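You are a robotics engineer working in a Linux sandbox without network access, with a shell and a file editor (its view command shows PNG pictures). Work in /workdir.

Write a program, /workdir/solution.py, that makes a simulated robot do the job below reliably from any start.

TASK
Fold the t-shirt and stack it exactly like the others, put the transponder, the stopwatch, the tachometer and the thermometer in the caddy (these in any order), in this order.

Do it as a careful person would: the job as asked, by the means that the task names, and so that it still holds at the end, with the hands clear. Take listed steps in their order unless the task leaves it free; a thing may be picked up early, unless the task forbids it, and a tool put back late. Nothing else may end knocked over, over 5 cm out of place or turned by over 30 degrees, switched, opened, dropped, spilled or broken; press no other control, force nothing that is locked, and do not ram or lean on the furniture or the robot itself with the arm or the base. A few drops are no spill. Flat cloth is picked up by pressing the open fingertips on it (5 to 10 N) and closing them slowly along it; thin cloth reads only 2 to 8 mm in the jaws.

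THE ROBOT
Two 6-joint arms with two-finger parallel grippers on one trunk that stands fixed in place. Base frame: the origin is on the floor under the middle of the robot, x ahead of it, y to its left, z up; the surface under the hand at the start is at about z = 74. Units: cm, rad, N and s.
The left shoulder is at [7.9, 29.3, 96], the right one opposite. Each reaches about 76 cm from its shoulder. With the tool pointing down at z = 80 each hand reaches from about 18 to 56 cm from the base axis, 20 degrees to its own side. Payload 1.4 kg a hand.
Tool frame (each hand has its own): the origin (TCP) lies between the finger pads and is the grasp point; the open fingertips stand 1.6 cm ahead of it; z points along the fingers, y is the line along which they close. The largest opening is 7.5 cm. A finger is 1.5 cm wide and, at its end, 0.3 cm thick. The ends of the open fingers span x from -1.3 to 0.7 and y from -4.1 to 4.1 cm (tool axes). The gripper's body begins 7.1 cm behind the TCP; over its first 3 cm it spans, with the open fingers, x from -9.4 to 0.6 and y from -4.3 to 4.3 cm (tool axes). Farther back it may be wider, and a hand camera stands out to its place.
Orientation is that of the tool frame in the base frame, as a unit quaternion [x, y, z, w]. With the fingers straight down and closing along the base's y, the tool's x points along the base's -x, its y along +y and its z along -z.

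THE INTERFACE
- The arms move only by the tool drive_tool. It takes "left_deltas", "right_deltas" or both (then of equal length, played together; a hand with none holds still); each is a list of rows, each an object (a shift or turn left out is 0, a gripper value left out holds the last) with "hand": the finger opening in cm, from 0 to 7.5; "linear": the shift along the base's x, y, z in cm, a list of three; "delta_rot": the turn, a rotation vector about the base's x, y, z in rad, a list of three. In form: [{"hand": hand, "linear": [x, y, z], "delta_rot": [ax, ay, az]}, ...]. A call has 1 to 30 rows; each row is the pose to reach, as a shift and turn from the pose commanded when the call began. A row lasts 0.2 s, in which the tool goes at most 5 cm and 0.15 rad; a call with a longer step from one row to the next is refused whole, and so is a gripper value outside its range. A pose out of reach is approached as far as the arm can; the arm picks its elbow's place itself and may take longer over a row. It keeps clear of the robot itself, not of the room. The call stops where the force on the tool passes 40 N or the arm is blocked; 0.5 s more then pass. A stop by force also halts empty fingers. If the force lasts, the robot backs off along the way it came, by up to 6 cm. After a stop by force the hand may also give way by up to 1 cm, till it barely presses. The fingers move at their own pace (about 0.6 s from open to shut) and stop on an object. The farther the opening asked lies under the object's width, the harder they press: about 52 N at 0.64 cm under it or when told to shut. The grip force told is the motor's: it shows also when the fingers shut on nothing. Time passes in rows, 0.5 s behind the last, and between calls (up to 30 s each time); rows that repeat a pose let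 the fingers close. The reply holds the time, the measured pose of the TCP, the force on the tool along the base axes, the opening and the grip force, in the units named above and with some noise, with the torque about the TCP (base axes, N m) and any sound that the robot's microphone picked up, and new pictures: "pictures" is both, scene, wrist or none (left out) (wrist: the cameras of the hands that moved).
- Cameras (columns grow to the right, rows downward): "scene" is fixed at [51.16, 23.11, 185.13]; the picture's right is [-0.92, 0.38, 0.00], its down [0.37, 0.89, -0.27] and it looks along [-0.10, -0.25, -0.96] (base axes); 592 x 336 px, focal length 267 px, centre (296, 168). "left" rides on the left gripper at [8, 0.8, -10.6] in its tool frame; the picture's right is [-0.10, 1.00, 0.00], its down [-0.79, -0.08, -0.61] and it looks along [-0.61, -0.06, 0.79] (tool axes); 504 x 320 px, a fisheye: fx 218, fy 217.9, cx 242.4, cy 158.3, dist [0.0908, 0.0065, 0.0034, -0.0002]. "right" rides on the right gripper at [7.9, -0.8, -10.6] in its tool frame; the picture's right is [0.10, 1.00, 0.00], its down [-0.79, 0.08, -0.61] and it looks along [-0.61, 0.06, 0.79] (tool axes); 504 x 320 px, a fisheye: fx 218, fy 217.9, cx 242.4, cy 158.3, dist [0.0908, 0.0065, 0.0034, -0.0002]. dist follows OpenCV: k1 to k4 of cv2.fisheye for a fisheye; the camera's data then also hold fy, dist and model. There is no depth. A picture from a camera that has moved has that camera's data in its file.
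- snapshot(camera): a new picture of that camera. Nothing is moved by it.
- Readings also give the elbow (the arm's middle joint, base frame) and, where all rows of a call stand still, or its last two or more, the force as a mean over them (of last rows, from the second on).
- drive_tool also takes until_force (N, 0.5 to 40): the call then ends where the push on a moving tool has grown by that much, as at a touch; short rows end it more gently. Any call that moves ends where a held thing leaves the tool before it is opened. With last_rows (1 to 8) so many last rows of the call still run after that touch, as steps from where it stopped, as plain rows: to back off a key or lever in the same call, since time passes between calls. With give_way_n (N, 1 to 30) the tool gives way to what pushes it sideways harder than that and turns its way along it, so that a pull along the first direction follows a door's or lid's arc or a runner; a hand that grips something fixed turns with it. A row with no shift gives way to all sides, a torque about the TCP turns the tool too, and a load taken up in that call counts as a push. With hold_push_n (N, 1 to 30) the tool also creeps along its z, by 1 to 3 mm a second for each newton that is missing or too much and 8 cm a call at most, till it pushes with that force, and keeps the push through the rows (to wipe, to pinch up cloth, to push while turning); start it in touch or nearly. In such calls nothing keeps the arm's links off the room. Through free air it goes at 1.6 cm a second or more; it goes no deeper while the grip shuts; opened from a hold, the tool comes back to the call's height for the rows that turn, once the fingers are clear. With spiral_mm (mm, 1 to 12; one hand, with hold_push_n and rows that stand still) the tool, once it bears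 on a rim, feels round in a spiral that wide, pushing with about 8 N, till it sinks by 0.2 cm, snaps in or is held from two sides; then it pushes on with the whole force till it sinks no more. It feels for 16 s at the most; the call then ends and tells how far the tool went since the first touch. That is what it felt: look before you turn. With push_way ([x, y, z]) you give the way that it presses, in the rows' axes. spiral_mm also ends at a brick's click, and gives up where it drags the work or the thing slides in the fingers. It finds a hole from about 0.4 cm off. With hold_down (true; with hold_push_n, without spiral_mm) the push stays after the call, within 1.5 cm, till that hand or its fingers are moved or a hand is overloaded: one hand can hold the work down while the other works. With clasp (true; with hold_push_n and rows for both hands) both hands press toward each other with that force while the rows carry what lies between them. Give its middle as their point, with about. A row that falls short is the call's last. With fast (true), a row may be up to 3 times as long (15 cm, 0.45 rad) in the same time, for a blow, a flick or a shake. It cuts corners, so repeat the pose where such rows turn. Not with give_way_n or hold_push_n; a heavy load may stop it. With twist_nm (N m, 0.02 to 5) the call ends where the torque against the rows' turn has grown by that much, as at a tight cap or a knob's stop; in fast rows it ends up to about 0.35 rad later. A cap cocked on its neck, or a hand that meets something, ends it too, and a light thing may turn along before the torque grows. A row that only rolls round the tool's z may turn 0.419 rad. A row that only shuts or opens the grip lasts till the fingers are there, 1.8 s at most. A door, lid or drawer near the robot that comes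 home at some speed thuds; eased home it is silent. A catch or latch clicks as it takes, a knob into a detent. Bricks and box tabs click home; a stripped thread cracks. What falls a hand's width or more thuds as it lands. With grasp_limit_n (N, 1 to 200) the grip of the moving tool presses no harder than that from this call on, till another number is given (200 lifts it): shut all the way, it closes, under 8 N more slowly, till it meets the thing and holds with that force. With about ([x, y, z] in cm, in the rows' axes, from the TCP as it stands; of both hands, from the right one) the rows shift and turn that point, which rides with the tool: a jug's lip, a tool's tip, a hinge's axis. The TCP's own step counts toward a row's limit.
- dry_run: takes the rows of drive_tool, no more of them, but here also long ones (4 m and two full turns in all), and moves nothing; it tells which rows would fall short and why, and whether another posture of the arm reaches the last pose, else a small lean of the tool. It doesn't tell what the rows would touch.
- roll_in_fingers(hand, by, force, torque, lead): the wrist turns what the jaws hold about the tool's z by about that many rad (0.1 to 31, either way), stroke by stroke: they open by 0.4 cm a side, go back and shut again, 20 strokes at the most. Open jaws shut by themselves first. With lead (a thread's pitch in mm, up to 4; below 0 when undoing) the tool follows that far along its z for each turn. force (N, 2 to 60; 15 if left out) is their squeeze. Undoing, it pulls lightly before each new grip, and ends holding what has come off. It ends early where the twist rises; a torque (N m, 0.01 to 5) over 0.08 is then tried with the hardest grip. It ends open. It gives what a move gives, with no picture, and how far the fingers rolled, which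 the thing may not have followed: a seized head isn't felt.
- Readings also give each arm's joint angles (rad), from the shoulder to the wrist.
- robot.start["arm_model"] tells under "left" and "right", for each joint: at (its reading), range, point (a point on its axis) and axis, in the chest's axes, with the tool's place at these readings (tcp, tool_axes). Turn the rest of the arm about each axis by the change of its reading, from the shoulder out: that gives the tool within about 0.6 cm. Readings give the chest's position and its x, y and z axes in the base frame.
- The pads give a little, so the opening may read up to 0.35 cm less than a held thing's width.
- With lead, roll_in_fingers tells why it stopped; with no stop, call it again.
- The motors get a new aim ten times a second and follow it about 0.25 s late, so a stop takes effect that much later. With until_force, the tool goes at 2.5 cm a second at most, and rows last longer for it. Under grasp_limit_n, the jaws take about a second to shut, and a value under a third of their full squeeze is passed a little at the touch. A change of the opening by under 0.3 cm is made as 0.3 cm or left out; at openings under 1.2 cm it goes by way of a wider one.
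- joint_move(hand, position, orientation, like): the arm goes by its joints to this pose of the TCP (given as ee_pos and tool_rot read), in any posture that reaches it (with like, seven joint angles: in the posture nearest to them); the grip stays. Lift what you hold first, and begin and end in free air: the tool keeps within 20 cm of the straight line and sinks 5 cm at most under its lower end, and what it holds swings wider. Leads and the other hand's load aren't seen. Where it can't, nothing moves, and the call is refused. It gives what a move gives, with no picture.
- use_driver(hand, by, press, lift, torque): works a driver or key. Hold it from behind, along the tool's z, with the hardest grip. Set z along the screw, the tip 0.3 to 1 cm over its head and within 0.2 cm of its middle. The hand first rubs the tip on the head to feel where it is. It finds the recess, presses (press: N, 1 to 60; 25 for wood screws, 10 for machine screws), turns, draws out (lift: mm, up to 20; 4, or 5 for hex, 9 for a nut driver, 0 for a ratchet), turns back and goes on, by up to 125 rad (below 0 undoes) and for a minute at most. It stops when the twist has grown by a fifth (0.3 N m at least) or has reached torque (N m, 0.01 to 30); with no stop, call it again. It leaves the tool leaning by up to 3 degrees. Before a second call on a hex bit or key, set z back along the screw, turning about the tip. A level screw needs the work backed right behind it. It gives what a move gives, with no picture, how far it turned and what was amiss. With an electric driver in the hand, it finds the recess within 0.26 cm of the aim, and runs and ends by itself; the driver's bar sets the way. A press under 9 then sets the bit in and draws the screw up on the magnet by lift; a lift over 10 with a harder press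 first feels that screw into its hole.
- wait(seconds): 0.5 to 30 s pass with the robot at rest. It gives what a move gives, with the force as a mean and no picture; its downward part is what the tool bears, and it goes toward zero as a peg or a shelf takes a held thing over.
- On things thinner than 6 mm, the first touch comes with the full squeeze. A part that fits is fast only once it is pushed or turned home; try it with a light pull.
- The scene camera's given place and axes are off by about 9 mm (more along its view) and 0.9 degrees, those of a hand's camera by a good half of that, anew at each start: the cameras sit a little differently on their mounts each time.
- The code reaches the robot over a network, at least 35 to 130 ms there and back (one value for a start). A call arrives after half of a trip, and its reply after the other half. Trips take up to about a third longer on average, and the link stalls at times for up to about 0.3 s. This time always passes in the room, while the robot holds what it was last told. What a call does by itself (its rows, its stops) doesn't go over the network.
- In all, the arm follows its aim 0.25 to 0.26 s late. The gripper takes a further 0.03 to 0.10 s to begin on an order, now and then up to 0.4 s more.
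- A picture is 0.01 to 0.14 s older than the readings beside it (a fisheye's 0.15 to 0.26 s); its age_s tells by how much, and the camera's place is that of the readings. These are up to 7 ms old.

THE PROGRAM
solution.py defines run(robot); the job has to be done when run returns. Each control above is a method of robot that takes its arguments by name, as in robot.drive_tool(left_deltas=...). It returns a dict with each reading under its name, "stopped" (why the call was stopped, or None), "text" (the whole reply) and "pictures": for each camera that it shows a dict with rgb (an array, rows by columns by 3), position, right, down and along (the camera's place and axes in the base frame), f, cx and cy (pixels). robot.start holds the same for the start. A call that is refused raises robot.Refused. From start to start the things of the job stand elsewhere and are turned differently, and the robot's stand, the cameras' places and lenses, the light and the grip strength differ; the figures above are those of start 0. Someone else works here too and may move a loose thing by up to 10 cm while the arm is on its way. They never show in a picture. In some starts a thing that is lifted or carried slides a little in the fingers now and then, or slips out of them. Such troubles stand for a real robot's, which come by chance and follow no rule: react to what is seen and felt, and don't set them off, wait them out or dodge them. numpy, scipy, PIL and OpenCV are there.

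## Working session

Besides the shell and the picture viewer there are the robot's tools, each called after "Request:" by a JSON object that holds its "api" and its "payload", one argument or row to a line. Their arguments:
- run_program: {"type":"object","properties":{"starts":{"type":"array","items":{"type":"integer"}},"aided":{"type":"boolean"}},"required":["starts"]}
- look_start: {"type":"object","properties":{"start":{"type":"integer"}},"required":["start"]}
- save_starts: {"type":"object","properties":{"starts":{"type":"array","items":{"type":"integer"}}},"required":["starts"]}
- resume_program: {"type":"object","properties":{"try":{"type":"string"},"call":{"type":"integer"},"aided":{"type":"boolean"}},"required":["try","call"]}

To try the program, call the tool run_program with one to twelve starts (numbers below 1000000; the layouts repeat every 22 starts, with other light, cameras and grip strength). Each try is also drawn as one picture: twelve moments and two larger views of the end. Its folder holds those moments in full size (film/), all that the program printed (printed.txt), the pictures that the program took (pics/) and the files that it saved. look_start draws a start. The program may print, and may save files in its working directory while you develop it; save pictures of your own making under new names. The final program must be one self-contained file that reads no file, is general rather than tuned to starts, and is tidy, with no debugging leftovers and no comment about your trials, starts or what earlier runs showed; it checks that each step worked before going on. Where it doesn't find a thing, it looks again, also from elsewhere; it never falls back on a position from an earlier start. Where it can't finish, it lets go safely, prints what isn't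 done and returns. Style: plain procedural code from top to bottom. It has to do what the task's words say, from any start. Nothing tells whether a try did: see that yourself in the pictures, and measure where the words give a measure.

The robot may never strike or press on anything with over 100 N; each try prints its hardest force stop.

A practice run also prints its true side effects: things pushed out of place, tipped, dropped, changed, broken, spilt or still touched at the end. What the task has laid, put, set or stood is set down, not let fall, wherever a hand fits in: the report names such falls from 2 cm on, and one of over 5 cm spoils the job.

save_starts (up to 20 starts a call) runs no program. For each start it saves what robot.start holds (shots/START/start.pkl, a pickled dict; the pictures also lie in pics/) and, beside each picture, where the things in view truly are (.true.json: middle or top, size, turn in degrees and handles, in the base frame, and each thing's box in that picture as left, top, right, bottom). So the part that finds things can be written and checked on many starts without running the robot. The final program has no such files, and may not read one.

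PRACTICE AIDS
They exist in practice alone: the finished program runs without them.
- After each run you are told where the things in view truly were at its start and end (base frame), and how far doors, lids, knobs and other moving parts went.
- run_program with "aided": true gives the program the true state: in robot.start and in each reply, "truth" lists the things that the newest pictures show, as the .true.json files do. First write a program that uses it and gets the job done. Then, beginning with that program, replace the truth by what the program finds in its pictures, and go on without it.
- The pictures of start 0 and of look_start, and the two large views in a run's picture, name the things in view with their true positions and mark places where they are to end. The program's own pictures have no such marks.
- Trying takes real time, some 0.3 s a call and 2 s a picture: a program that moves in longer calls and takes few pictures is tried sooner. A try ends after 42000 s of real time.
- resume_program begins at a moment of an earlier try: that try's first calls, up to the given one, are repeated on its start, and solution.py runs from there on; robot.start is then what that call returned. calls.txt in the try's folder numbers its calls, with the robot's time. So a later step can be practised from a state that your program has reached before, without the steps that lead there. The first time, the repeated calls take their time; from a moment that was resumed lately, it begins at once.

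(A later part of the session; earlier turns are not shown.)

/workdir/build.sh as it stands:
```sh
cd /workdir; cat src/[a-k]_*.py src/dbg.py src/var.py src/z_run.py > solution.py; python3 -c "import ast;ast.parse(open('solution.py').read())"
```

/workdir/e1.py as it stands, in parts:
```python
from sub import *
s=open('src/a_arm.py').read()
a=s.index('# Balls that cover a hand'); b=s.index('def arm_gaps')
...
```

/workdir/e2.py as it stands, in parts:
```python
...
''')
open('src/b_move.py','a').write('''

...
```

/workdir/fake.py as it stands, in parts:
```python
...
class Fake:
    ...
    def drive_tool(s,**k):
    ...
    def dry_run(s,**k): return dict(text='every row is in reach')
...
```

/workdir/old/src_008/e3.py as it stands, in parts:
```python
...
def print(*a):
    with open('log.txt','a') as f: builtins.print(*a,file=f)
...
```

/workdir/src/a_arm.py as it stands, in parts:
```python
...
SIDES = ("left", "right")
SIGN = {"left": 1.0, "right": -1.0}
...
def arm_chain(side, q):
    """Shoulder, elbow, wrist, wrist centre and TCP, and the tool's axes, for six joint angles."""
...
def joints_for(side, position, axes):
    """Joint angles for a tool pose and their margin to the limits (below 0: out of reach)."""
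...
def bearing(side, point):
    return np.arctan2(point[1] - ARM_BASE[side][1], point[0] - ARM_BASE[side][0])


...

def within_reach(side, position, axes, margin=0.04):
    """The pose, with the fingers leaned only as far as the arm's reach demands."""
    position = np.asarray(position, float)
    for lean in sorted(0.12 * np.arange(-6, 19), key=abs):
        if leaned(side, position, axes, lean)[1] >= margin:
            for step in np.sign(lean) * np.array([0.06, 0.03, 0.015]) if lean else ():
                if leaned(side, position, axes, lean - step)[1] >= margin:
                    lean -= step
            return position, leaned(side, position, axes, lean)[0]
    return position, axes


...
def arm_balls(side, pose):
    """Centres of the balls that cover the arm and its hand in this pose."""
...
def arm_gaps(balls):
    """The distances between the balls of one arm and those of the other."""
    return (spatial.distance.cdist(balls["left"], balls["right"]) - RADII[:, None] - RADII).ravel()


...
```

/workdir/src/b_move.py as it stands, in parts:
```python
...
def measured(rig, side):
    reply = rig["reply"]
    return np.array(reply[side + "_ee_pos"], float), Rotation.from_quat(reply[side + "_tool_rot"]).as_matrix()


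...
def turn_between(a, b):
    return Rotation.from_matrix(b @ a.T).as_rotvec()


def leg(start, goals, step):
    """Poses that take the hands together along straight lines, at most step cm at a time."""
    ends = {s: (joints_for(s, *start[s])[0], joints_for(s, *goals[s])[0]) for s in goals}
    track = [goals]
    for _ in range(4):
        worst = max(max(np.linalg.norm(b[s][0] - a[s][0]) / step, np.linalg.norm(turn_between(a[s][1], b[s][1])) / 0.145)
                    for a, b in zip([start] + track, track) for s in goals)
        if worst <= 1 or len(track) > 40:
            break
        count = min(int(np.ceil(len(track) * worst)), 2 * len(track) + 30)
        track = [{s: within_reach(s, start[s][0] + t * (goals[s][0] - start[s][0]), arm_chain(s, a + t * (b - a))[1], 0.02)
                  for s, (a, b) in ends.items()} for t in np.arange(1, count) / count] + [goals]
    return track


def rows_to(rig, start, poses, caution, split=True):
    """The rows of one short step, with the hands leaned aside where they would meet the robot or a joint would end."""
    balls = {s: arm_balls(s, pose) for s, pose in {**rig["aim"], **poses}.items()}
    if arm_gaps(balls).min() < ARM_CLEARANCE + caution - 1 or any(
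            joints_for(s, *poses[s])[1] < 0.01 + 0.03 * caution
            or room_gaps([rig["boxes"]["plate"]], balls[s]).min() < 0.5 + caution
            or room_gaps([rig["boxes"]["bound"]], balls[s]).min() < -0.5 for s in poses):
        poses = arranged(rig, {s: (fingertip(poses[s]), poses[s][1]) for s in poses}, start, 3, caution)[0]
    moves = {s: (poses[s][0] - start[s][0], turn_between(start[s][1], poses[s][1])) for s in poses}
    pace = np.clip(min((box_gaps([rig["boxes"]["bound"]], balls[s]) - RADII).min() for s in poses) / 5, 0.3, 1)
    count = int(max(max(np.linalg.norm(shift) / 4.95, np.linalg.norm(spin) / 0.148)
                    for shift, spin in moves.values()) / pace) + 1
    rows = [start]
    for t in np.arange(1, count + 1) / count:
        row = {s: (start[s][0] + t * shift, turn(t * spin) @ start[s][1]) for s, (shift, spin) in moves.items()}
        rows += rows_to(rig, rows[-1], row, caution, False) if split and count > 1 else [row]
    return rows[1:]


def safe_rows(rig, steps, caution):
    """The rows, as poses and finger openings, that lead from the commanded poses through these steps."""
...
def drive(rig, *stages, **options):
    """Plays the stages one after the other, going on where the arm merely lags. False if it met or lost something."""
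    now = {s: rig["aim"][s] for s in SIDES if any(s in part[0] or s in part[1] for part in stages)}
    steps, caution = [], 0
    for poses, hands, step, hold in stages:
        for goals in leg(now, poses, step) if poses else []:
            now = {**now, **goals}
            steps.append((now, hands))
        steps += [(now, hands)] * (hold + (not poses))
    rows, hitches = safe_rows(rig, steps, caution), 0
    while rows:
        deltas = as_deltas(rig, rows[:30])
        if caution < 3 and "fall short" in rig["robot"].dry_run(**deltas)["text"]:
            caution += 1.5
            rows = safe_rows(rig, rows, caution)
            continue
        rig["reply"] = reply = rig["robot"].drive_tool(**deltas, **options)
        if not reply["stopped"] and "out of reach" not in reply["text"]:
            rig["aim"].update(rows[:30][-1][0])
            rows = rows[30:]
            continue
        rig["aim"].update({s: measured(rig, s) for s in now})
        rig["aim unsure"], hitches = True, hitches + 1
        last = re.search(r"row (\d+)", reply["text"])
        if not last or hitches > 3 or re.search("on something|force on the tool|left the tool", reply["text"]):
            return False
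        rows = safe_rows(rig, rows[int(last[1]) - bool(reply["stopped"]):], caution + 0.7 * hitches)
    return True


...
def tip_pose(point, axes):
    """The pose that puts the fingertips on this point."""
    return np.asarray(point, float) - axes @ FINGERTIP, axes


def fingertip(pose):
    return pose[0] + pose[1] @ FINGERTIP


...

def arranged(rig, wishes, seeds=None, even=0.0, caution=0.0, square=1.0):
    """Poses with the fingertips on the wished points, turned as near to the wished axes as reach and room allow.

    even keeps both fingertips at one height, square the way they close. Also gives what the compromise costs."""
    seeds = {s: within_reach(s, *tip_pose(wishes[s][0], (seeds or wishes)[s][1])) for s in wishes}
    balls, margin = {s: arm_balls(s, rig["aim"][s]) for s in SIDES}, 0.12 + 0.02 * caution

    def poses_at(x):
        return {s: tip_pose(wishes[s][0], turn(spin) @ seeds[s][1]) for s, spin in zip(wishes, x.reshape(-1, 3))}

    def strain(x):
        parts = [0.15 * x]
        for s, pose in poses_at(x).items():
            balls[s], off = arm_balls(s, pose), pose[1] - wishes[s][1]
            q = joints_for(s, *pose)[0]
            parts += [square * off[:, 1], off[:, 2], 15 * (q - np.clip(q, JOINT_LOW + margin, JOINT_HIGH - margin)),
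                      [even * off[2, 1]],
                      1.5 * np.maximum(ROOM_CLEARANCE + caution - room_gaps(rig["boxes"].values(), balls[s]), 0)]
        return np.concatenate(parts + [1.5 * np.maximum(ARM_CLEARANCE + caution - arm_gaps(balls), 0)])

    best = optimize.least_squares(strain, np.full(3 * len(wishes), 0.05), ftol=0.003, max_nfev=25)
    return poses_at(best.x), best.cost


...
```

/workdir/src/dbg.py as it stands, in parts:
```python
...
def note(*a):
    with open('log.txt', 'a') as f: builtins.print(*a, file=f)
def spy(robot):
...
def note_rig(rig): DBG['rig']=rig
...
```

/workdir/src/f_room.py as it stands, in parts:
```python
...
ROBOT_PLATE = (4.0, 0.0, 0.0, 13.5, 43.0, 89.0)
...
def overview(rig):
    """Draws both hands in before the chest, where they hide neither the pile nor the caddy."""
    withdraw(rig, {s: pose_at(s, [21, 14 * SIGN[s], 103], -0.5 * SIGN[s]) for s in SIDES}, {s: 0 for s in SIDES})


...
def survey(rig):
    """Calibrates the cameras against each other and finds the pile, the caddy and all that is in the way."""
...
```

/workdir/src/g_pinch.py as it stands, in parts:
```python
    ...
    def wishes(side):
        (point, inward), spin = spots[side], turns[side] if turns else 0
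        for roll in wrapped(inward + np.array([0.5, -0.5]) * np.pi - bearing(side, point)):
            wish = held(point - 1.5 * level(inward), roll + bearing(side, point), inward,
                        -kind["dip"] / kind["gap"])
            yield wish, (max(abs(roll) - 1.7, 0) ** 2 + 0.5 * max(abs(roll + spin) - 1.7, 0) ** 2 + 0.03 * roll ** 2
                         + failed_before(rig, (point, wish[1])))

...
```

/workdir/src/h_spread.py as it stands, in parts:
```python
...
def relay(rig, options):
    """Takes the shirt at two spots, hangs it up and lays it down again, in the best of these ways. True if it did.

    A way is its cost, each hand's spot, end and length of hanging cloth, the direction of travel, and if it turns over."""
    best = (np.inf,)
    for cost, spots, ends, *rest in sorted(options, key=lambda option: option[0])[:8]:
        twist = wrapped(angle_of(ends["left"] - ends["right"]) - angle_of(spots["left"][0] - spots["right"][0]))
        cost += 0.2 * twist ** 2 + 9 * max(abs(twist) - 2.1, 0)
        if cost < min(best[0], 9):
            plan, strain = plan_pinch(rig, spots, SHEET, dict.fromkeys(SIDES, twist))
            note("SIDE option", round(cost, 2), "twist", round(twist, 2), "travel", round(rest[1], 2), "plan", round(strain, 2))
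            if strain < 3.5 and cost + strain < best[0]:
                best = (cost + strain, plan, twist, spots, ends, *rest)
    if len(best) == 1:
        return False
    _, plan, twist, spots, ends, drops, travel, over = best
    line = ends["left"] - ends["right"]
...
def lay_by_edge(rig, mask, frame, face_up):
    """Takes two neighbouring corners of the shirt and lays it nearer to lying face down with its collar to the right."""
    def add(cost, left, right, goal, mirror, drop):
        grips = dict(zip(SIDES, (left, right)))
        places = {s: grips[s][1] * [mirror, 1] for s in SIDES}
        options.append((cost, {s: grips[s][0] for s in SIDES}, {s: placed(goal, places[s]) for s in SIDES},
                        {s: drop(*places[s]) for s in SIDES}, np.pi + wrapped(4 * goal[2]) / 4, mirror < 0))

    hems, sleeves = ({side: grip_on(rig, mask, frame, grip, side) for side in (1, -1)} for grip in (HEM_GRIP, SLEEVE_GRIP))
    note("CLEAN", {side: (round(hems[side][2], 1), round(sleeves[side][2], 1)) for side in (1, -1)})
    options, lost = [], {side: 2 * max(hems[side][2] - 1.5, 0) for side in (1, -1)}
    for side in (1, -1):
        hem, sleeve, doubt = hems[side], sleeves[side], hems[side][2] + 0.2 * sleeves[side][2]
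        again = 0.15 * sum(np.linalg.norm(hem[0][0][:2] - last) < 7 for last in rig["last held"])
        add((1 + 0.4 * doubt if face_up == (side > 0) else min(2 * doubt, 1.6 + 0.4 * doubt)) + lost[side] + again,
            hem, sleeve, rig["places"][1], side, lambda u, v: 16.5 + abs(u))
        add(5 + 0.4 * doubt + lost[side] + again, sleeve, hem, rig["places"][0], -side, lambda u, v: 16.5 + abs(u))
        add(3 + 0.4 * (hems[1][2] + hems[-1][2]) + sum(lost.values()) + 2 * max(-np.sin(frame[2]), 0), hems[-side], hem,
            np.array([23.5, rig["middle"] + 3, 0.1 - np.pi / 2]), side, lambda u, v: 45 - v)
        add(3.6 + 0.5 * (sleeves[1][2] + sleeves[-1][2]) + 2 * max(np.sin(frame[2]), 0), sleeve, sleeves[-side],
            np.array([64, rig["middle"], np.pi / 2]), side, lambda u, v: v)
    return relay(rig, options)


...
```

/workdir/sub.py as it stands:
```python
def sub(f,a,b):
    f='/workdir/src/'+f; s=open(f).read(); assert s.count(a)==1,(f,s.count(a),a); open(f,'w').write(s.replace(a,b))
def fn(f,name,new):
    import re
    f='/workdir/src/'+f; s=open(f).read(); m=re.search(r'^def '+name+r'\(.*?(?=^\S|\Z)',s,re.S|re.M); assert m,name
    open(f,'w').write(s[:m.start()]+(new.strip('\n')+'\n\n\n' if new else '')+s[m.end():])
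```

```bash
cd /workdir && export OMP_NUM_THREADS=1; cat t10.py; (python -u t6.py -v 18 2>&1 | grep -E "^(--|SIDE|RELAY|MATCH|PLACES| )" | cut -c1-200 | head -24) & (python -u t6.py -v 20 2>&1 | grep -E "^(--|SIDE|RELAY|MATCH|PINCH|PLACES| )" | cut -c1-200 | tail -32 > v/a.txt); wait; cat v/a.txt
```

```text
import os
exec(open('/workdir/t6.py').read())
for who,tr in f.rows:
    if os.environ['W'] in who:
        print(who)
        for a,b in list(zip(tr['left'],tr['right']))[::2]: print('  ',fingertip(a),a[1][:,2].round(2).tolist(),joints_for('left',*a)[0].round(1).tolist(),fingertip(b),b[1][:,2].round(2).tolist(),joints_for('right',*b)[0].round(1).tolist(),round(arm_gaps(dict(left=arm_balls('left',a),right=arm_balls('right',b))).min(),1))
-- 18 middle 8.3
PLACES [([48.81, -11.23, 0.12], 2.2), ([40.19, 33.73, 3.26], 4.9)]
MATCH [34.5, 15.52, 4.61] agree 0.13 area 379.625 white 0.0 False
MATCH [41.62, -15.67, -0.1] agree 0.99 area 1700.75 white 67.6875 True
SIDE option 3.62 twist -1.37 travel 3.24 plan 11.25
SIDE option 3.64 twist 1.41 travel 3.24 plan 0.52
SIDE option 4.16 twist 1.67 travel 3.14 plan 1.74
SIDE option 4.03 twist -1.47 travel 3.14 plan 189.81
RELAY {'left': array([29.1, 25. ]), 'right': array([27., -2.])} {'left': 38.0, 'right': 42.9} True
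MATCH [23.49, 11.3, 4.81] agree 0.97 area 1700.875 white 0.0 False
SIDE option 0.78 twist -1.55 travel 3.26 plan 3.6
SIDE option 2.05 twist -1.93 travel 3.26 plan 2656.69
SIDE option 3.6 twist -0.08 travel 3.14 plan 1.6
SIDE option 4.99 twist 0.0 travel 3.24 plan 0.23
RELAY {'left': array([27.5, 28.4]), 'right': array([ 27.9, -12.5])} {'left': 36.5, 'right': 36.1} True
MATCH [63.97, 8.25, 1.57] agree 0.99 area 1710.4375 white 68.0625 True
SIDE option 0.32 twist 1.27 travel 3.26 plan 1.59
SIDE option 1.57 twist 1.69 travel 3.26 plan 0.7
RELAY {'left': array([26.6, 29.6]), 'right': array([23.6, -4.3])} {'left': 30.4, 'right': 37.6} True
MATCH [40.23, 33.73, 3.26] agree 0.99 area 1706.25 white 0.0 False
PLACES [([48.81, -11.23, 0.12], 2.2), ([40.19, 33.73, 3.26], 4.9)]
MATCH [38.76, -15.22, -0.22] agree 0.97 area 1706.4375 white 0.0 False
SIDE option 8.66 twist -2.79 travel 3.26 plan 129.71
SIDE option 4.24 twist 1.79 travel 3.14 plan 1.79
PINCH {'left': (array([37.3, -6.8]), -1.47, [0.21, -0.27, -0.94], 0.71), 'right': (array([51.7, -6.8]), -1.67, [0.19, -0.04, -0.98], 0.46)}
PINCH {'right': (array([ 35.3, -46.6]), 1.57, [0.31, 0.06, -0.95], 0.02)}
PINCH {'left': (array([47. ,  6.5]), -1.57, [-0.0, -0.07, -1.0], -0.0)}
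PLACES [([44.5, -25.45, 0.0], 0.4), ([44.5, 20.6, 3.14], 0.2)]
MATCH [35.14, -26.62, 5.9] agree 0.98 area 1706.5625 white 66.4375 True
SIDE option 8.4 twist -2.75 travel 3.14 plan 17.36
SIDE option 4.36 twist 1.95 travel 3.14 plan 2.38
SIDE option 3.88 twist -1.19 travel 3.14 plan 2.05
SIDE option 4.03 twist -1.1 travel 3.24 plan 1.19
SIDE option 4.58 twist 1.99 travel 3.24 plan 0.69
SIDE option 5.03 twist 0.38 travel 3.14 plan 0.33
RELAY {'left': array([24.3, 12.4]), 'right': array([27.1, -9.5])} {'left': 42.9, 'right': 42.2} False
PINCH {'left': (array([ 22.9, -19.5]), 0.43, [-0.08, -0.2, -0.98], -1.36), 'right': (array([ 44. , -27.1]), 0.4, [0.12, -0.08, -0.99], -4.14)}
   GAP 0.0 lay_by_edge/relay/pinch [2, 1, 1, 0, 0, 0, 0, 1, 1, 1, 1, 2, 2, 3, 3, 4, 3, 3, 3]
   ROOM -2.2 plate left lay_by_edge/relay/pinch
   GAP -1.5 lay_by_edge/relay/glide [3, 3, 3, 3, 4, 4, 4, 3, 4, 4, 4, 3, 3, 4, 4, 4, 4, 4, 4, 3, 4, 1, 0, -1, -2, -1, 0, 2, 4, 4, 5]
MATCH [23.5, -1.25, 4.81] agree 0.97 area 1704.4375 white 68.625 True
SIDE option 1.14 twist -2.05 travel 3.14 plan 22.59
SIDE option 1.86 twist -1.67 travel 3.14 plan 8.35
SIDE option 3.6 twist -0.08 travel 3.14 plan 0.8
RELAY {'left': array([27.5, 15.8]), 'right': array([ 27.8, -24.9])} {'left': 36.5, 'right': 36.2} True
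PINCH {'left': (array([57.8, 22.8]), -2.48, [0.12, -0.23, -0.97], -0.89), 'right': (array([ 61.5, -18.5]), 2.68, [0.23, -0.33, -0.92], -4.03)}
MATCH [63.97, -4.32, 1.57] agree 0.98 area 1705.125 white 0.0 False
SIDE option 0.49 twist 1.57 travel 3.14 plan 0.53
RELAY {'left': array([30.6, 18.1]), 'right': array([ 23.6, -15.1])} {'left': 30.4, 'right': 37.5} False
PINCH {'left': (array([61.9,  9.5]), -2.39, [0.45, -0.44, -0.78], -0.7), 'right': (array([27.9, 16.7]), -0.6, [0.12, 0.54, -0.83], 1.43)}
MATCH [44.5, 20.57, 3.14] agree 0.99 area 1704.0625 white 0.0 False
PINCH {'left': (array([58.1, 18. ]), -3.14, [0.02, -0.07, -1.0], -4.59), 'right': (array([ 66.6, -15.1]), -3.74, [0.48, 0.35, -0.81], 0.61)}
PINCH {'left': (array([30.9, 18. ]), -0.0, [0.06, -0.0, -1.0], -1.57), 'right': (array([ 22.4, -15.1]), 0.6, [-0.42, 0.57, -0.71], -4.14)}
PINCH {'right': (array([38.2, 17.6]), -0.59, [0.11, 0.53, -0.84], -4.7), 'left': (array([50.8, 17.6]), -2.36, [-0.05, -0.15, -0.99], -0.84)}
PINCH {'left': (array([37.3, -6.8]), -1.47, [0.21, -0.27, -0.94], 0.71), 'right': (array([51.7, -6.8]), -1.67, [0.19, -0.04, -0.98], 0.46)}
   sim 352.2 cpu 32.2 -0.2 1.6 3.1 -0.4U -1.5U 1.6 3.1
```

```bash
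cd /workdir && export OMP_NUM_THREADS=1; cat > t10.py <<'E'
import os
exec(open('/workdir/t6.py').read())
for who,tr in f.rows:
    n=max(len(v) for v in tr.values()); R=[[v[min(i,len(v)-1)] for v in (tr['left'],tr['right'])] for i in range(n)]
    G=[round(arm_gaps(dict(left=arm_balls('left',a),right=arm_balls('right',b))).min(),1) for a,b in R]
    bad=min(G)<1 or min(joints_for(s,*p)[1] for s in SIDES for p in tr[s])<-0.1
    if (os.environ['W'] in who if 'W' in os.environ else bad):
        print(who)
        for (a,b),g in list(zip(R,G))[::2]: print('  ',fingertip(a),a[1][:,2].round(1).tolist(),joints_for('left',*a)[0].round(1).tolist(),fingertip(b),b[1][:,2].round(1).tolist(),joints_for('right',*b)[0].round(1).tolist(),g,divmod(arm_gaps(dict(left=arm_balls('left',a),right=arm_balls('right',b))).argmin(),20))
E
(python t10.py 10 > v/a.txt &  python t10.py 20; wait); cat v/a.txt
```

```text
-- 20 middle -4.3
   GAP 0.0 lay_by_edge/relay/pinch [2, 1, 1, 0, 0, 0, 0, 1, 1, 1, 1, 2, 2, 3, 3, 4, 3, 3, 3]
   ROOM -2.2 plate left lay_by_edge/relay/pinch
   GAP -1.5 lay_by_edge/relay/glide [3, 3, 3, 3, 4, 4, 4, 3, 4, 4, 4, 3, 3, 4, 4, 4, 4, 4, 4, 3, 4, 1, 0, -1, -2, -1, 0, 2, 4, 4, 5]
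   sim 352.2 cpu 27.2 -0.2 1.6 3.1 -0.4U -1.5U 1.6 3.1
lay_by_edge/relay/pinch
   [ 20.9 -19.9  74.5] [-0.3, -0.4, -0.9] [-1.0, 1.0, 1.4, 0.5, -0.5, -1.8] [ 42.4 -28.2  74.4] [-0.0, -0.5, -0.9] [0.4, 0.9, 1.7, 0.8, -0.4, -1.2] 2.4 (13, 12)
   [ 20.8 -19.8  74.5] [-0.3, -0.3, -0.9] [-1.0, 1.1, 1.2, 0.7, -0.5, -1.5] [ 42.4 -28.2  74.4] [0.0, -0.4, -0.9] [0.4, 0.8, 1.8, 0.7, -0.4, -1.3] 0.7 (13, 12)
   [ 20.8 -19.8  74.5] [-0.3, -0.3, -0.9] [-1.1, 1.2, 1.0, 0.8, -0.4, -1.2] [ 42.4 -28.2  74.4] [0.0, -0.4, -0.9] [0.3, 0.8, 1.9, 0.6, -0.4, -1.4] 0.0 (13, 12)
   [ 20.8 -19.8  74.5] [-0.3, -0.2, -0.9] [-1.1, 1.2, 0.8, 1.0, -0.4, -0.9] [ 42.4 -28.2  74.4] [0.1, -0.3, -0.9] [0.3, 0.7, 1.9, 0.5, -0.3, -1.5] 0.2 (13, 12)
   [ 20.8 -19.8  74.5] [-0.2, -0.2, -0.9] [-1.1, 1.3, 0.6, 1.1, -0.3, -0.6] [ 42.4 -28.2  74.4] [0.1, -0.3, -1.0] [0.3, 0.7, 2.0, 0.5, -0.3, -1.6] 1.1 (13, 12)
   [ 20.8 -19.8  74.5] [-0.2, -0.2, -1.0] [-1.2, 1.4, 0.5, 1.2, -0.3, -0.4] [ 42.4 -28.2  74.4] [0.1, -0.2, -1.0] [0.3, 0.6, 2.1, 0.4, -0.2, -1.7] 1.5 (11, 9)
   [ 20.9 -19.8  74.5] [-0.1, -0.2, -1.0] [-1.2, 1.4, 0.5, 1.1, -0.2, -0.2] [ 42.4 -28.2  74.4] [0.1, -0.1, -1.0] [0.3, 0.6, 2.1, 0.4, -0.2, -1.8] 2.4 (11, 9)
   [ 21.  -19.9  74.5] [-0.1, -0.2, -1.0] [-1.2, 1.3, 0.7, 1.0, -0.1, 0.1] [ 42.4 -28.2  74.4] [0.1, -0.1, -1.0] [0.2, 0.5, 2.1, 0.4, -0.1, -1.9] 3.5 (11, 3)
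   [ 22.3 -19.7  74.4] [-0.1, -0.2, -1.0] [-1.2, 1.3, 0.6, 1.1, -0.1, 0.1] [ 43.5 -27.5  74.3] [0.1, -0.1, -1.0] [0.2, 0.6, 2.1, 0.4, -0.1, -1.9] 3.5 (11, 9)
   [ 22.9 -19.5  74.3] [-0.1, -0.2, -1.0] [-1.2, 1.3, 0.6, 1.1, -0.1, 0.1] [ 44.  -27.1  74.3] [0.1, -0.1, -1.0] [0.2, 0.6, 2.1, 0.4, -0.1, -1.9] 3.3 (11, 9)
lay_by_edge/relay/glide
   [ 22.9 -19.5  74.3] [-0.1, -0.2, -1.0] [-1.2, 1.3, 0.6, 1.1, -0.1, 0.1] [ 44.  -27.1  74.3] [0.1, -0.1, -1.0] [0.2, 0.6, 2.1, 0.4, -0.1, -1.9] 3.3 (11, 9)
   [ 23.1 -19.3  75.8] [-0.0, -0.3, -1.0] [-1.2, 1.1, 1.0, 0.8, -0.1, 0.1] [ 44.1 -27.1  75.7] [0.2, -0.1, -1.0] [0.3, 0.5, 2.2, 0.2, -0.1, -1.8] 2.8 (11, 9)
   [ 23.2 -19.2  76.5] [0.1, -0.4, -0.9] [-1.2, 0.9, 1.2, 0.6, -0.1, 0.1] [ 44.2 -27.   76.4] [0.3, -0.3, -0.9] [0.4, 0.6, 2.1, 0.2, -0.4, -1.6] 3.6 (13, 10)
   [ 23.3 -19.1  77.7] [0.1, -0.4, -0.9] [-1.2, 0.9, 1.3, 0.5, -0.1, 0.1] [ 44.3 -27.   77.5] [0.3, -0.3, -0.9] [0.4, 0.6, 2.1, 0.3, -0.5, -1.4] 3.5 (13, 9)
   [ 23.5 -18.9  78.8] [0.1, -0.4, -0.9] [-1.2, 0.8, 1.3, 0.5, -0.1, 0.1] [ 44.4 -27.   78.6] [0.4, -0.4, -0.8] [0.4, 0.6, 2.0, 0.3, -0.6, -1.1] 3.6 (13, 9)
   [ 23.6 -18.8  79.9] [0.1, -0.4, -0.9] [-1.2, 0.8, 1.4, 0.5, -0.1, 0.1] [ 44.4 -26.9  79.8] [0.4, -0.5, -0.8] [0.4, 0.6, 2.0, 0.4, -0.6, -0.9] 3.5 (13, 9)
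   [ 23.7 -18.6  81.1] [0.1, -0.5, -0.9] [-1.2, 0.7, 1.5, 0.3, -0.0, 0.2] [ 44.6 -27.   81. ] [0.4, -0.5, -0.8] [0.5, 0.6, 2.0, 0.4, -0.7, -0.9] 3.3 (13, 4)
   [ 23.8 -18.6  81.4] [0.2, -0.7, -0.7] [-1.2, 0.6, 1.8, -0.0, -0.1, 0.2] [ 44.7 -27.   81.1] [0.4, -0.6, -0.7] [0.5, 0.7, 1.9, 0.4, -0.8, -0.9] 3.6 (13, 9)
   [ 23.8 -18.6  81.6] [0.2, -0.7, -0.7] [-1.2, 0.6, 1.9, -0.2, -0.1, 0.1] [ 44.7 -27.   81.4] [0.5, -0.7, -0.6] [0.5, 0.7, 1.9, 0.4, -0.9, -0.9] 3.6 (13, 9)
   [ 23.8 -18.5  81.9] [0.1, -0.7, -0.7] [-1.2, 0.6, 1.9, -0.2, -0.1, 0.1] [ 44.7 -27.   81.7] [0.5, -0.7, -0.6] [0.5, 0.7, 1.9, 0.4, -0.9, -0.8] 3.6 (13, 9)
   [ 23.8 -18.5  82.1] [0.1, -0.8, -0.5] [-1.2, 0.6, 2.1, -0.5, -0.2, 0.1] [ 44.6 -27.   81.9] [0.6, -0.6, -0.5] [0.5, 0.6, 2.1, 0.0, -1.0, -0.9] 3.6 (16, 12)
   [ 23.9 -18.5  82.1] [0.1, -0.7, -0.7] [-1.2, 0.6, 1.9, -0.2, -0.2, 0.1] [ 44.8 -27.   81.9] [0.7, -0.4, -0.6] [0.5, 0.5, 2.4, -0.4, -0.7, -1.3] -0.3 (16, 12)
   [ 23.9 -18.5  82.1] [0.1, -0.6, -0.8] [-1.2, 0.6, 1.7, 0.1, -0.2, 0.1] [ 44.8 -27.   81.9] [0.8, -0.1, -0.6] [0.4, 0.4, 2.6, -0.7, -0.4, -1.5] -1.5 (16, 12)
   [ 23.9 -18.5  82.1] [0.0, -0.5, -0.8] [-1.2, 0.7, 1.5, 0.4, -0.2, 0.1] [ 44.8 -27.   82. ] [0.8, 0.2, -0.6] [0.2, 0.3, 2.8, -0.8, 0.0, -1.7] 0.4 (16, 12)
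   [ 23.9 -18.5  82.2] [-0.0, -0.4, -0.9] [-1.2, 0.8, 1.2, 0.7, -0.2, 0.1] [ 44.6 -26.9  82.1] [0.7, 0.4, -0.6] [-0.0, 0.3, 2.7, -0.8, 0.5, -1.9] 3.6 (16, 12)
   [ 28.1 -14.6  88.4] [0.0, -0.4, -0.9] [-1.1, 0.7, 1.2, 0.9, -0.2, 0.2] [ 47.4 -25.2  88.1] [0.5, 0.4, -0.7] [0.1, 0.1, 2.3, 0.1, 0.4, -1.9] 4.5 (13, 11)
-- 10 middle 14.0
   REACH -2.61 right [ 64.    3.9 114.7] [0.3, 1.04, -2.19, 0.88, 1.11, 2.89] lay_by_edge/relay/glide
   ROOM -1.6 basket left fold_packet/fold_hem/fold_over/let_go
   ROOM -1.6 basket left fold_packet/fold_hem/fold_over/let_go
   sim 380.2 cpu 29.3 0.5 1.6 3.3 3.5 3.3
lay_by_edge/relay/glide
   [ 58.5  38.2 107.6] [0.6, 0.5, -0.6] [-0.0, 0.5, 1.0, 0.8, 0.6, 0.0] [ 64.3   5.3 114.9] [0.6, 0.7, -0.3] [0.4, 0.9, 0.5, 0.5, 0.5, 2.0] 21.8 (12, 19)
   [ 58.5  38.2 107.5] [0.6, 0.5, -0.6] [-0.0, 0.5, 1.0, 0.8, 0.6, 0.0] [ 64.3   5.3 114.8] [0.6, 0.7, -0.3] [0.4, 0.9, 0.5, 0.5, 0.5, 1.9] 21.4 (12, 19)
   [ 58.5  38.2 107.5] [0.6, 0.5, -0.6] [-0.0, 0.5, 1.0, 0.8, 0.6, 0.0] [ 64.2   5.4 114.6] [0.6, 0.7, -0.3] [0.4, 0.9, 0.5, 0.5, 0.5, 2.0] 21.5 (12, 19)
   [ 58.5  38.2 107.5] [0.6, 0.5, -0.6] [-0.0, 0.5, 1.0, 0.8, 0.6, 0.0] [ 64.2   5.4 114.6] [0.6, 0.7, -0.3] [0.4, 0.9, 0.5, 0.5, 0.5, 2.0] 21.6 (12, 19)
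   [ 58.5  38.2 107.5] [0.6, 0.5, -0.6] [-0.0, 0.5, 1.0, 0.9, 0.6, 0.0] [ 64.2   5.4 114.5] [0.6, 0.7, -0.3] [0.4, 0.9, 0.5, 0.5, 0.5, 2.0] 21.6 (12, 19)
   [ 58.5  38.2 107.5] [0.6, 0.5, -0.6] [-0.0, 0.6, 0.9, 0.9, 0.6, 0.0] [ 64.2   5.4 114.5] [0.6, 0.7, -0.3] [0.4, 0.9, 0.5, 0.5, 0.5, 2.0] 21.4 (12, 19)
   [ 58.5  38.2 107.5] [0.7, 0.5, -0.5] [-0.0, 0.4, 1.1, 0.7, 0.6, 0.1] [ 64.2   5.4 114.6] [0.6, 0.7, -0.3] [0.4, 0.9, 0.5, 0.5, 0.5, 2.0] 21.9 (12, 19)
   [ 58.5  38.2 107.5] [0.6, 0.5, -0.6] [-0.0, 0.5, 1.0, 0.8, 0.6, 0.0] [ 64.3   5.4 114.6] [0.6, 0.7, -0.3] [0.4, 0.9, 0.5, 0.5, 0.5, 2.0] 21.6 (12, 19)
   [ 58.5  38.2 107.5] [0.6, 0.5, -0.6] [-0.0, 0.5, 1.0, 0.8, 0.6, 0.0] [ 64.3   5.4 114.5] [0.5, 0.8, -0.4] [0.3, 1.0, -0.3, 0.7, 0.6, 2.2] 23.4 (13, 19)
   [ 58.5  38.2 107.5] [0.6, 0.5, -0.6] [-0.0, 0.5, 1.1, 0.8, 0.6, 0.0] [ 64.2   5.4 114.4] [0.4, 0.8, -0.4] [0.3, 1.0, -1.1, 0.8, 0.7, 2.4] 23.9 (12, 14)
   [ 58.5  38.2 107.5] [0.6, 0.5, -0.6] [-0.0, 0.5, 1.1, 0.7, 0.6, 0.1] [ 64.2   5.4 114.4] [0.2, 0.9, -0.4] [0.3, 1.0, -1.8, 0.9, 0.9, 2.5] 24.1 (12, 14)
   [ 58.5  38.2 107.5] [0.7, 0.5, -0.6] [-0.0, 0.5, 1.1, 0.7, 0.6, 0.1] [ 64.1   5.5 114.4] [0.1, 0.9, -0.3] [0.3, 1.0, -2.2, 0.9, 1.0, 2.8] 24.2 (12, 14)
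   [ 58.5  38.2 107.5] [0.7, 0.5, -0.5] [-0.0, 0.4, 1.1, 0.7, 0.6, 0.1] [ 64.2   5.4 114.4] [0.0, 1.0, -0.2] [0.3, 1.1, -2.1, 0.8, 1.2, 3.0] 24.3 (12, 14)
   [ 58.5  38.2 107.5] [0.7, 0.5, -0.5] [-0.0, 0.4, 1.2, 0.7, 0.6, 0.1] [ 64.2   5.4 114.5] [-0.1, 1.0, -0.1] [0.3, 1.1, -1.2, 0.6, 1.3, -2.8] 24.4 (16, 14)
   [ 58.5  38.2 107.5] [0.7, 0.5, -0.5] [-0.0, 0.4, 1.2, 0.7, 0.6, 0.1] [ 64.3   5.4 114.6] [-0.1, 1.0, 0.0] [0.3, 1.2, 0.3, -0.1, 1.4, -2.0] 24.5 (16, 14)
   [ 58.4  38.2 107.4] [0.7, 0.5, -0.5] [-0.0, 0.4, 1.2, 0.6, 0.6, 0.1] [ 64.3   5.3 114.6] [-0.1, 1.0, 0.1] [0.3, 1.2, 0.4, -0.6, 1.4, -1.5] 24.5 (16, 14)
```

```bash
cd /workdir && export OMP_NUM_THREADS=1 && python - <<'E'
from sub import *
sub('a_arm.py','def within_reach(side, position, axes, margin=0.04):','def within_reach(side, position, axes, margin=0.04, most=2.2):')
sub('a_arm.py','sorted(0.12 * np.arange(-6, 19), key=abs)','sorted(0.12 * np.arange(-6, most / 0.12), key=abs)')
sub('b_move.py','''        track = [{s: within_reach(s, start[s][0] + t * (goals[s][0] - start[s][0]), arm_chain(s, a + t * (b - a))[1], 0.02)
''','''        track = [{s: within_reach(s, (1 - t) * start[s][0] + t * goals[s][0], arm_chain(s, a + t * (b - a))[1], 0.02, 0.7)
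''')
sub('b_move.py','''            joints_for(s, *poses[s])[1] < 0.01 + 0.03 * caution
''','''            joints_for(s, *poses[s])[1] < 0.01 + 0.03 * caution
            or np.linalg.norm(turn_between(start[s][1], poses[s][1])) > 0.5
''')
sub('b_move.py','''        poses = arranged(rig, {s: (fingertip(poses[s]), poses[s][1]) for s in poses}, start, 3, caution)[0]''',
'''        wishes = {s: (fingertip(poses[s]), poses[s][1]) for s in poses}
        poses = arranged(rig, wishes, start, even=3, caution=caution, leeway=0.3)[0]''')
sub('b_move.py','caution=0.0, square=1.0):','square=1.0, caution=0.0, leeway=np.inf):')
sub('b_move.py','''    seeds = {s: within_reach(s, *tip_pose(wishes[s][0], (seeds or wishes)[s][1])) for s in wishes}
''','''    if leeway > 1:
        seeds = {s: within_reach(s, *tip_pose(wishes[s][0], (seeds or wishes)[s][1])) for s in wishes}
''')
sub('b_move.py','np.full(3 * len(wishes), 0.05), ftol=0.003, max_nfev=25)','np.full(3 * len(wishes), 0.05), bounds=(-leeway, leeway), ftol=0.003,\n                                  max_nfev=25)')
sub('b_move.py','''    even keeps both fingertips at one height, square the way they close. Also gives what the compromise costs."""''',
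'''    even keeps both fingertips at one height, square keeps the way they close, and leeway limits the turn away from the
    seeds. Also gives what the compromise costs."""''')
sub('h_spread.py','''        cost += 0.2 * twist ** 2 + 9 * max(abs(twist) - 2.1, 0)
''','''        crossing = sum(max(-SIGN[s] * bearing(s, spots[s][0]) - 1.05, 0) for s in SIDES)
        cost += 0.2 * twist ** 2 + 9 * max(abs(twist) - 2.1, 0) + 6 * crossing
''')
sub('h_spread.py','add(3 + 0.4 * (hems','add(4 + 0.4 * (hems')
sub('h_spread.py','add(3.6 + 0.5 * (sleeves','add(3 + 0.5 * (sleeves')
E
sh build.sh; for k in "0 1 2 3 4 5 6 7 8 9 10" "11 12 13 14 15 16 17 18 19 20 21"; do python t6.py $k > "v/t6_${k%% *}.txt" 2>&1 & done; wait; cat v/t6_0.txt v/t6_11.txt | cut -c1-200 | grep -v "^--"
```

```text
   ROOM -1.2 basket left fold_packet/fold_hem/fold_over/let_go
   sim 313.4 cpu 23.0 3.3 -0.5 0.1 0.1 1.6 3.3
   sim 133.4 cpu 7.0 3.2U 3.3
   GIVEN UP the shirt could not be spread flat
   sim 344.0 cpu 35.5 -0.2 0.0 0.0 0.0U 0.0U 0.0 0.0 0.0U 0.0U 0.0 0.0 0.0U 0.0U 0.0 0.0 0.0U
   sim 244.6 cpu 19.9 -0.4 0.0 0.0 0.0 -1.5U 1.6 3.1
   sim 260.8 cpu 19.8 3.6U 3.1 3.6 3.1
   sim 200.0 cpu 20.0 0.3U 0.0U 0.0U -1.5 3.1
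   sim 242.6 cpu 15.3 3.2 3.0 3.1
   sim 138.6 cpu 10.3 3.3U 3.1
   sim 314.6 cpu 25.9 -0.2U 1.6U 3.1U 3.1 3.0U 3.1
   sim 134.0 cpu 11.1 3.5 3.1
   ROOM -1.6 basket left fold_packet/fold_hem/fold_over/let_go
   ROOM -1.6 basket left fold_packet/fold_hem/fold_over/let_go
   sim 383.4 cpu 31.8 0.5 0.2U 0.2U 0.2U 0.2U 1.6U 3.3 3.5 3.3
   sim 130.8 cpu 8.6 2.8 3.3
   sim 360.8 cpu 22.1 2.9U 3.3U 3.3 -0.3 0.1 0.1 1.6 3.3
   sim 133.6 cpu 7.2 3.5U 3.2
   sim 292.6 cpu 19.5 3.5 0.2U 1.6U 3.1U 3.1
   sim 135.8 cpu 6.5 3.3U 3.1
   ROOM -1.3 basket left fold_packet/fold_hem/fold_over/let_go
   sim 245.4 cpu 15.0 3.2 2.7 3.2
   ROOM -1.3 basket left fold_packet/fold_hem/fold_over/let_go
   sim 155.6 cpu 16.7 0.3 1.6 3.3
   sim 456.6 cpu 41.4 -0.1U 0.1U 0.1U -1.5 1.6U 3.3 -0.2 0.1 0.1 -1.5U 1.6 3.3
   sim 220.2 cpu 23.1 -0.1U 0.0U 0.0U 0.0U -1.5 3.1
   sim 312.2 cpu 25.0 -0.2 1.6 3.1 -0.4U 1.6 3.1
   sim 181.2 cpu 16.4 0.3U 1.6U 3.2U 3.2
```

```bash
cd /workdir && export OMP_NUM_THREADS=1 && python - <<'E'
from sub import *
sub('h_spread.py','''        add(5 + 0.4 * doubt + lost[side] + again, sleeve, hem, rig["places"][0], -side, lambda u, v: 16.5 + abs(u))
''','''        add(max(8 - 1.5 * sleeves[-side][2], 5) + 0.4 * doubt + lost[side] + 2 * again,
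            sleeve, hem, rig["places"][0], -side, lambda u, v: 16.5 + abs(u))
''')
sub('h_spread.py','+ 6 * crossing','+ 4 * crossing')
E
sh build.sh; for k in "0 2 3 5 10" "12 18 19 20"; do python t6.py $k > "v/t6_${k%% *}.txt" 2>&1 & done; wait; cat v/t6_0.txt v/t6_12.txt | cut -c1-200 | grep -v "^--"
```

```text
   ROOM -1.2 basket left fold_packet/fold_hem/fold_over/let_go
   sim 293.8 cpu 24.0 3.3 -0.5 0.1 1.6 3.3
   sim 321.4 cpu 25.3 -0.2 1.6 3.1 0.3 1.6 3.1
   sim 163.2 cpu 17.6 -0.4 -1.5 3.1
   sim 160.6 cpu 14.1 0.3U 1.6U 3.1
   ROOM -1.6 basket left fold_packet/fold_hem/fold_over/let_go
   ROOM -1.6 basket left fold_packet/fold_hem/fold_over/let_go
   sim 364.8 cpu 34.5 0.5 1.6 3.3 3.5 3.3
   sim 319.0 cpu 23.4 2.9U 3.3U 3.3 -0.3 1.6 3.3
   sim 374.4 cpu 29.9 -0.1U -1.5 1.6U 3.3 -0.2 -1.5U 1.6 3.3
   sim 163.0 cpu 15.7 -0.1U -1.5 3.1
   sim 312.2 cpu 25.6 -0.2 1.6 3.1 -0.4U 1.6 3.1
```

```bash
cd /workdir && export OMP_NUM_THREADS=1 && python - <<'E'
from sub import *
open('src/z_run.py','w').write('''
# ---------------------------------------------------------------- the job


def run(robot):
    robot = spy(robot)
    rig = {"robot": robot, "reply": robot.start, "boxes": {"plate": ROBOT_PLATE, "bound": (0, 300, 0, 1, 1, 0)},
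           "shut on cloth": set(), "failed grips": [],
           "fixes": {"scene": np.zeros(6), "left": np.zeros(12), "right": np.zeros(12)}}
    rig["aim"] = {s: measured(rig, s) for s in SIDES}
    note_rig(rig)
    try:
        survey(rig)
    except GivenUp as reason:
        print("Nothing is done:", reason)
        return
    for step in (make_room, fold_shirt, fill_caddy):
        try:
            step(rig)
        except GivenUp as reason:
            print("Not done:", reason)
    overview(rig)
''')
sub('b_move.py','''        if caution < 3 and "fall short" in rig["robot"].dry_run(**deltas)["text"]:
            caution += 1.5
            rows = safe_rows(rig, rows, caution)
            continue
        rig["reply"] = reply = rig["robot"].drive_tool(**deltas, **options)
''','''        try:
            if caution < 3 and "fall short" in rig["robot"].dry_run(**deltas)["text"]:
                caution += 1.5
                rows = safe_rows(rig, rows, caution)
                continue
            rig["reply"] = reply = rig["robot"].drive_tool(**deltas, **options)
        except rig["robot"].Refused:
            note("REFUSED !!", traceback.format_exc()[-300:])
            return False
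''')
E
sh build.sh; python t6.py 1
```

```text
-- 1 middle -2.8
   sim 133.4 cpu 9.6 3.2U 3.3
```

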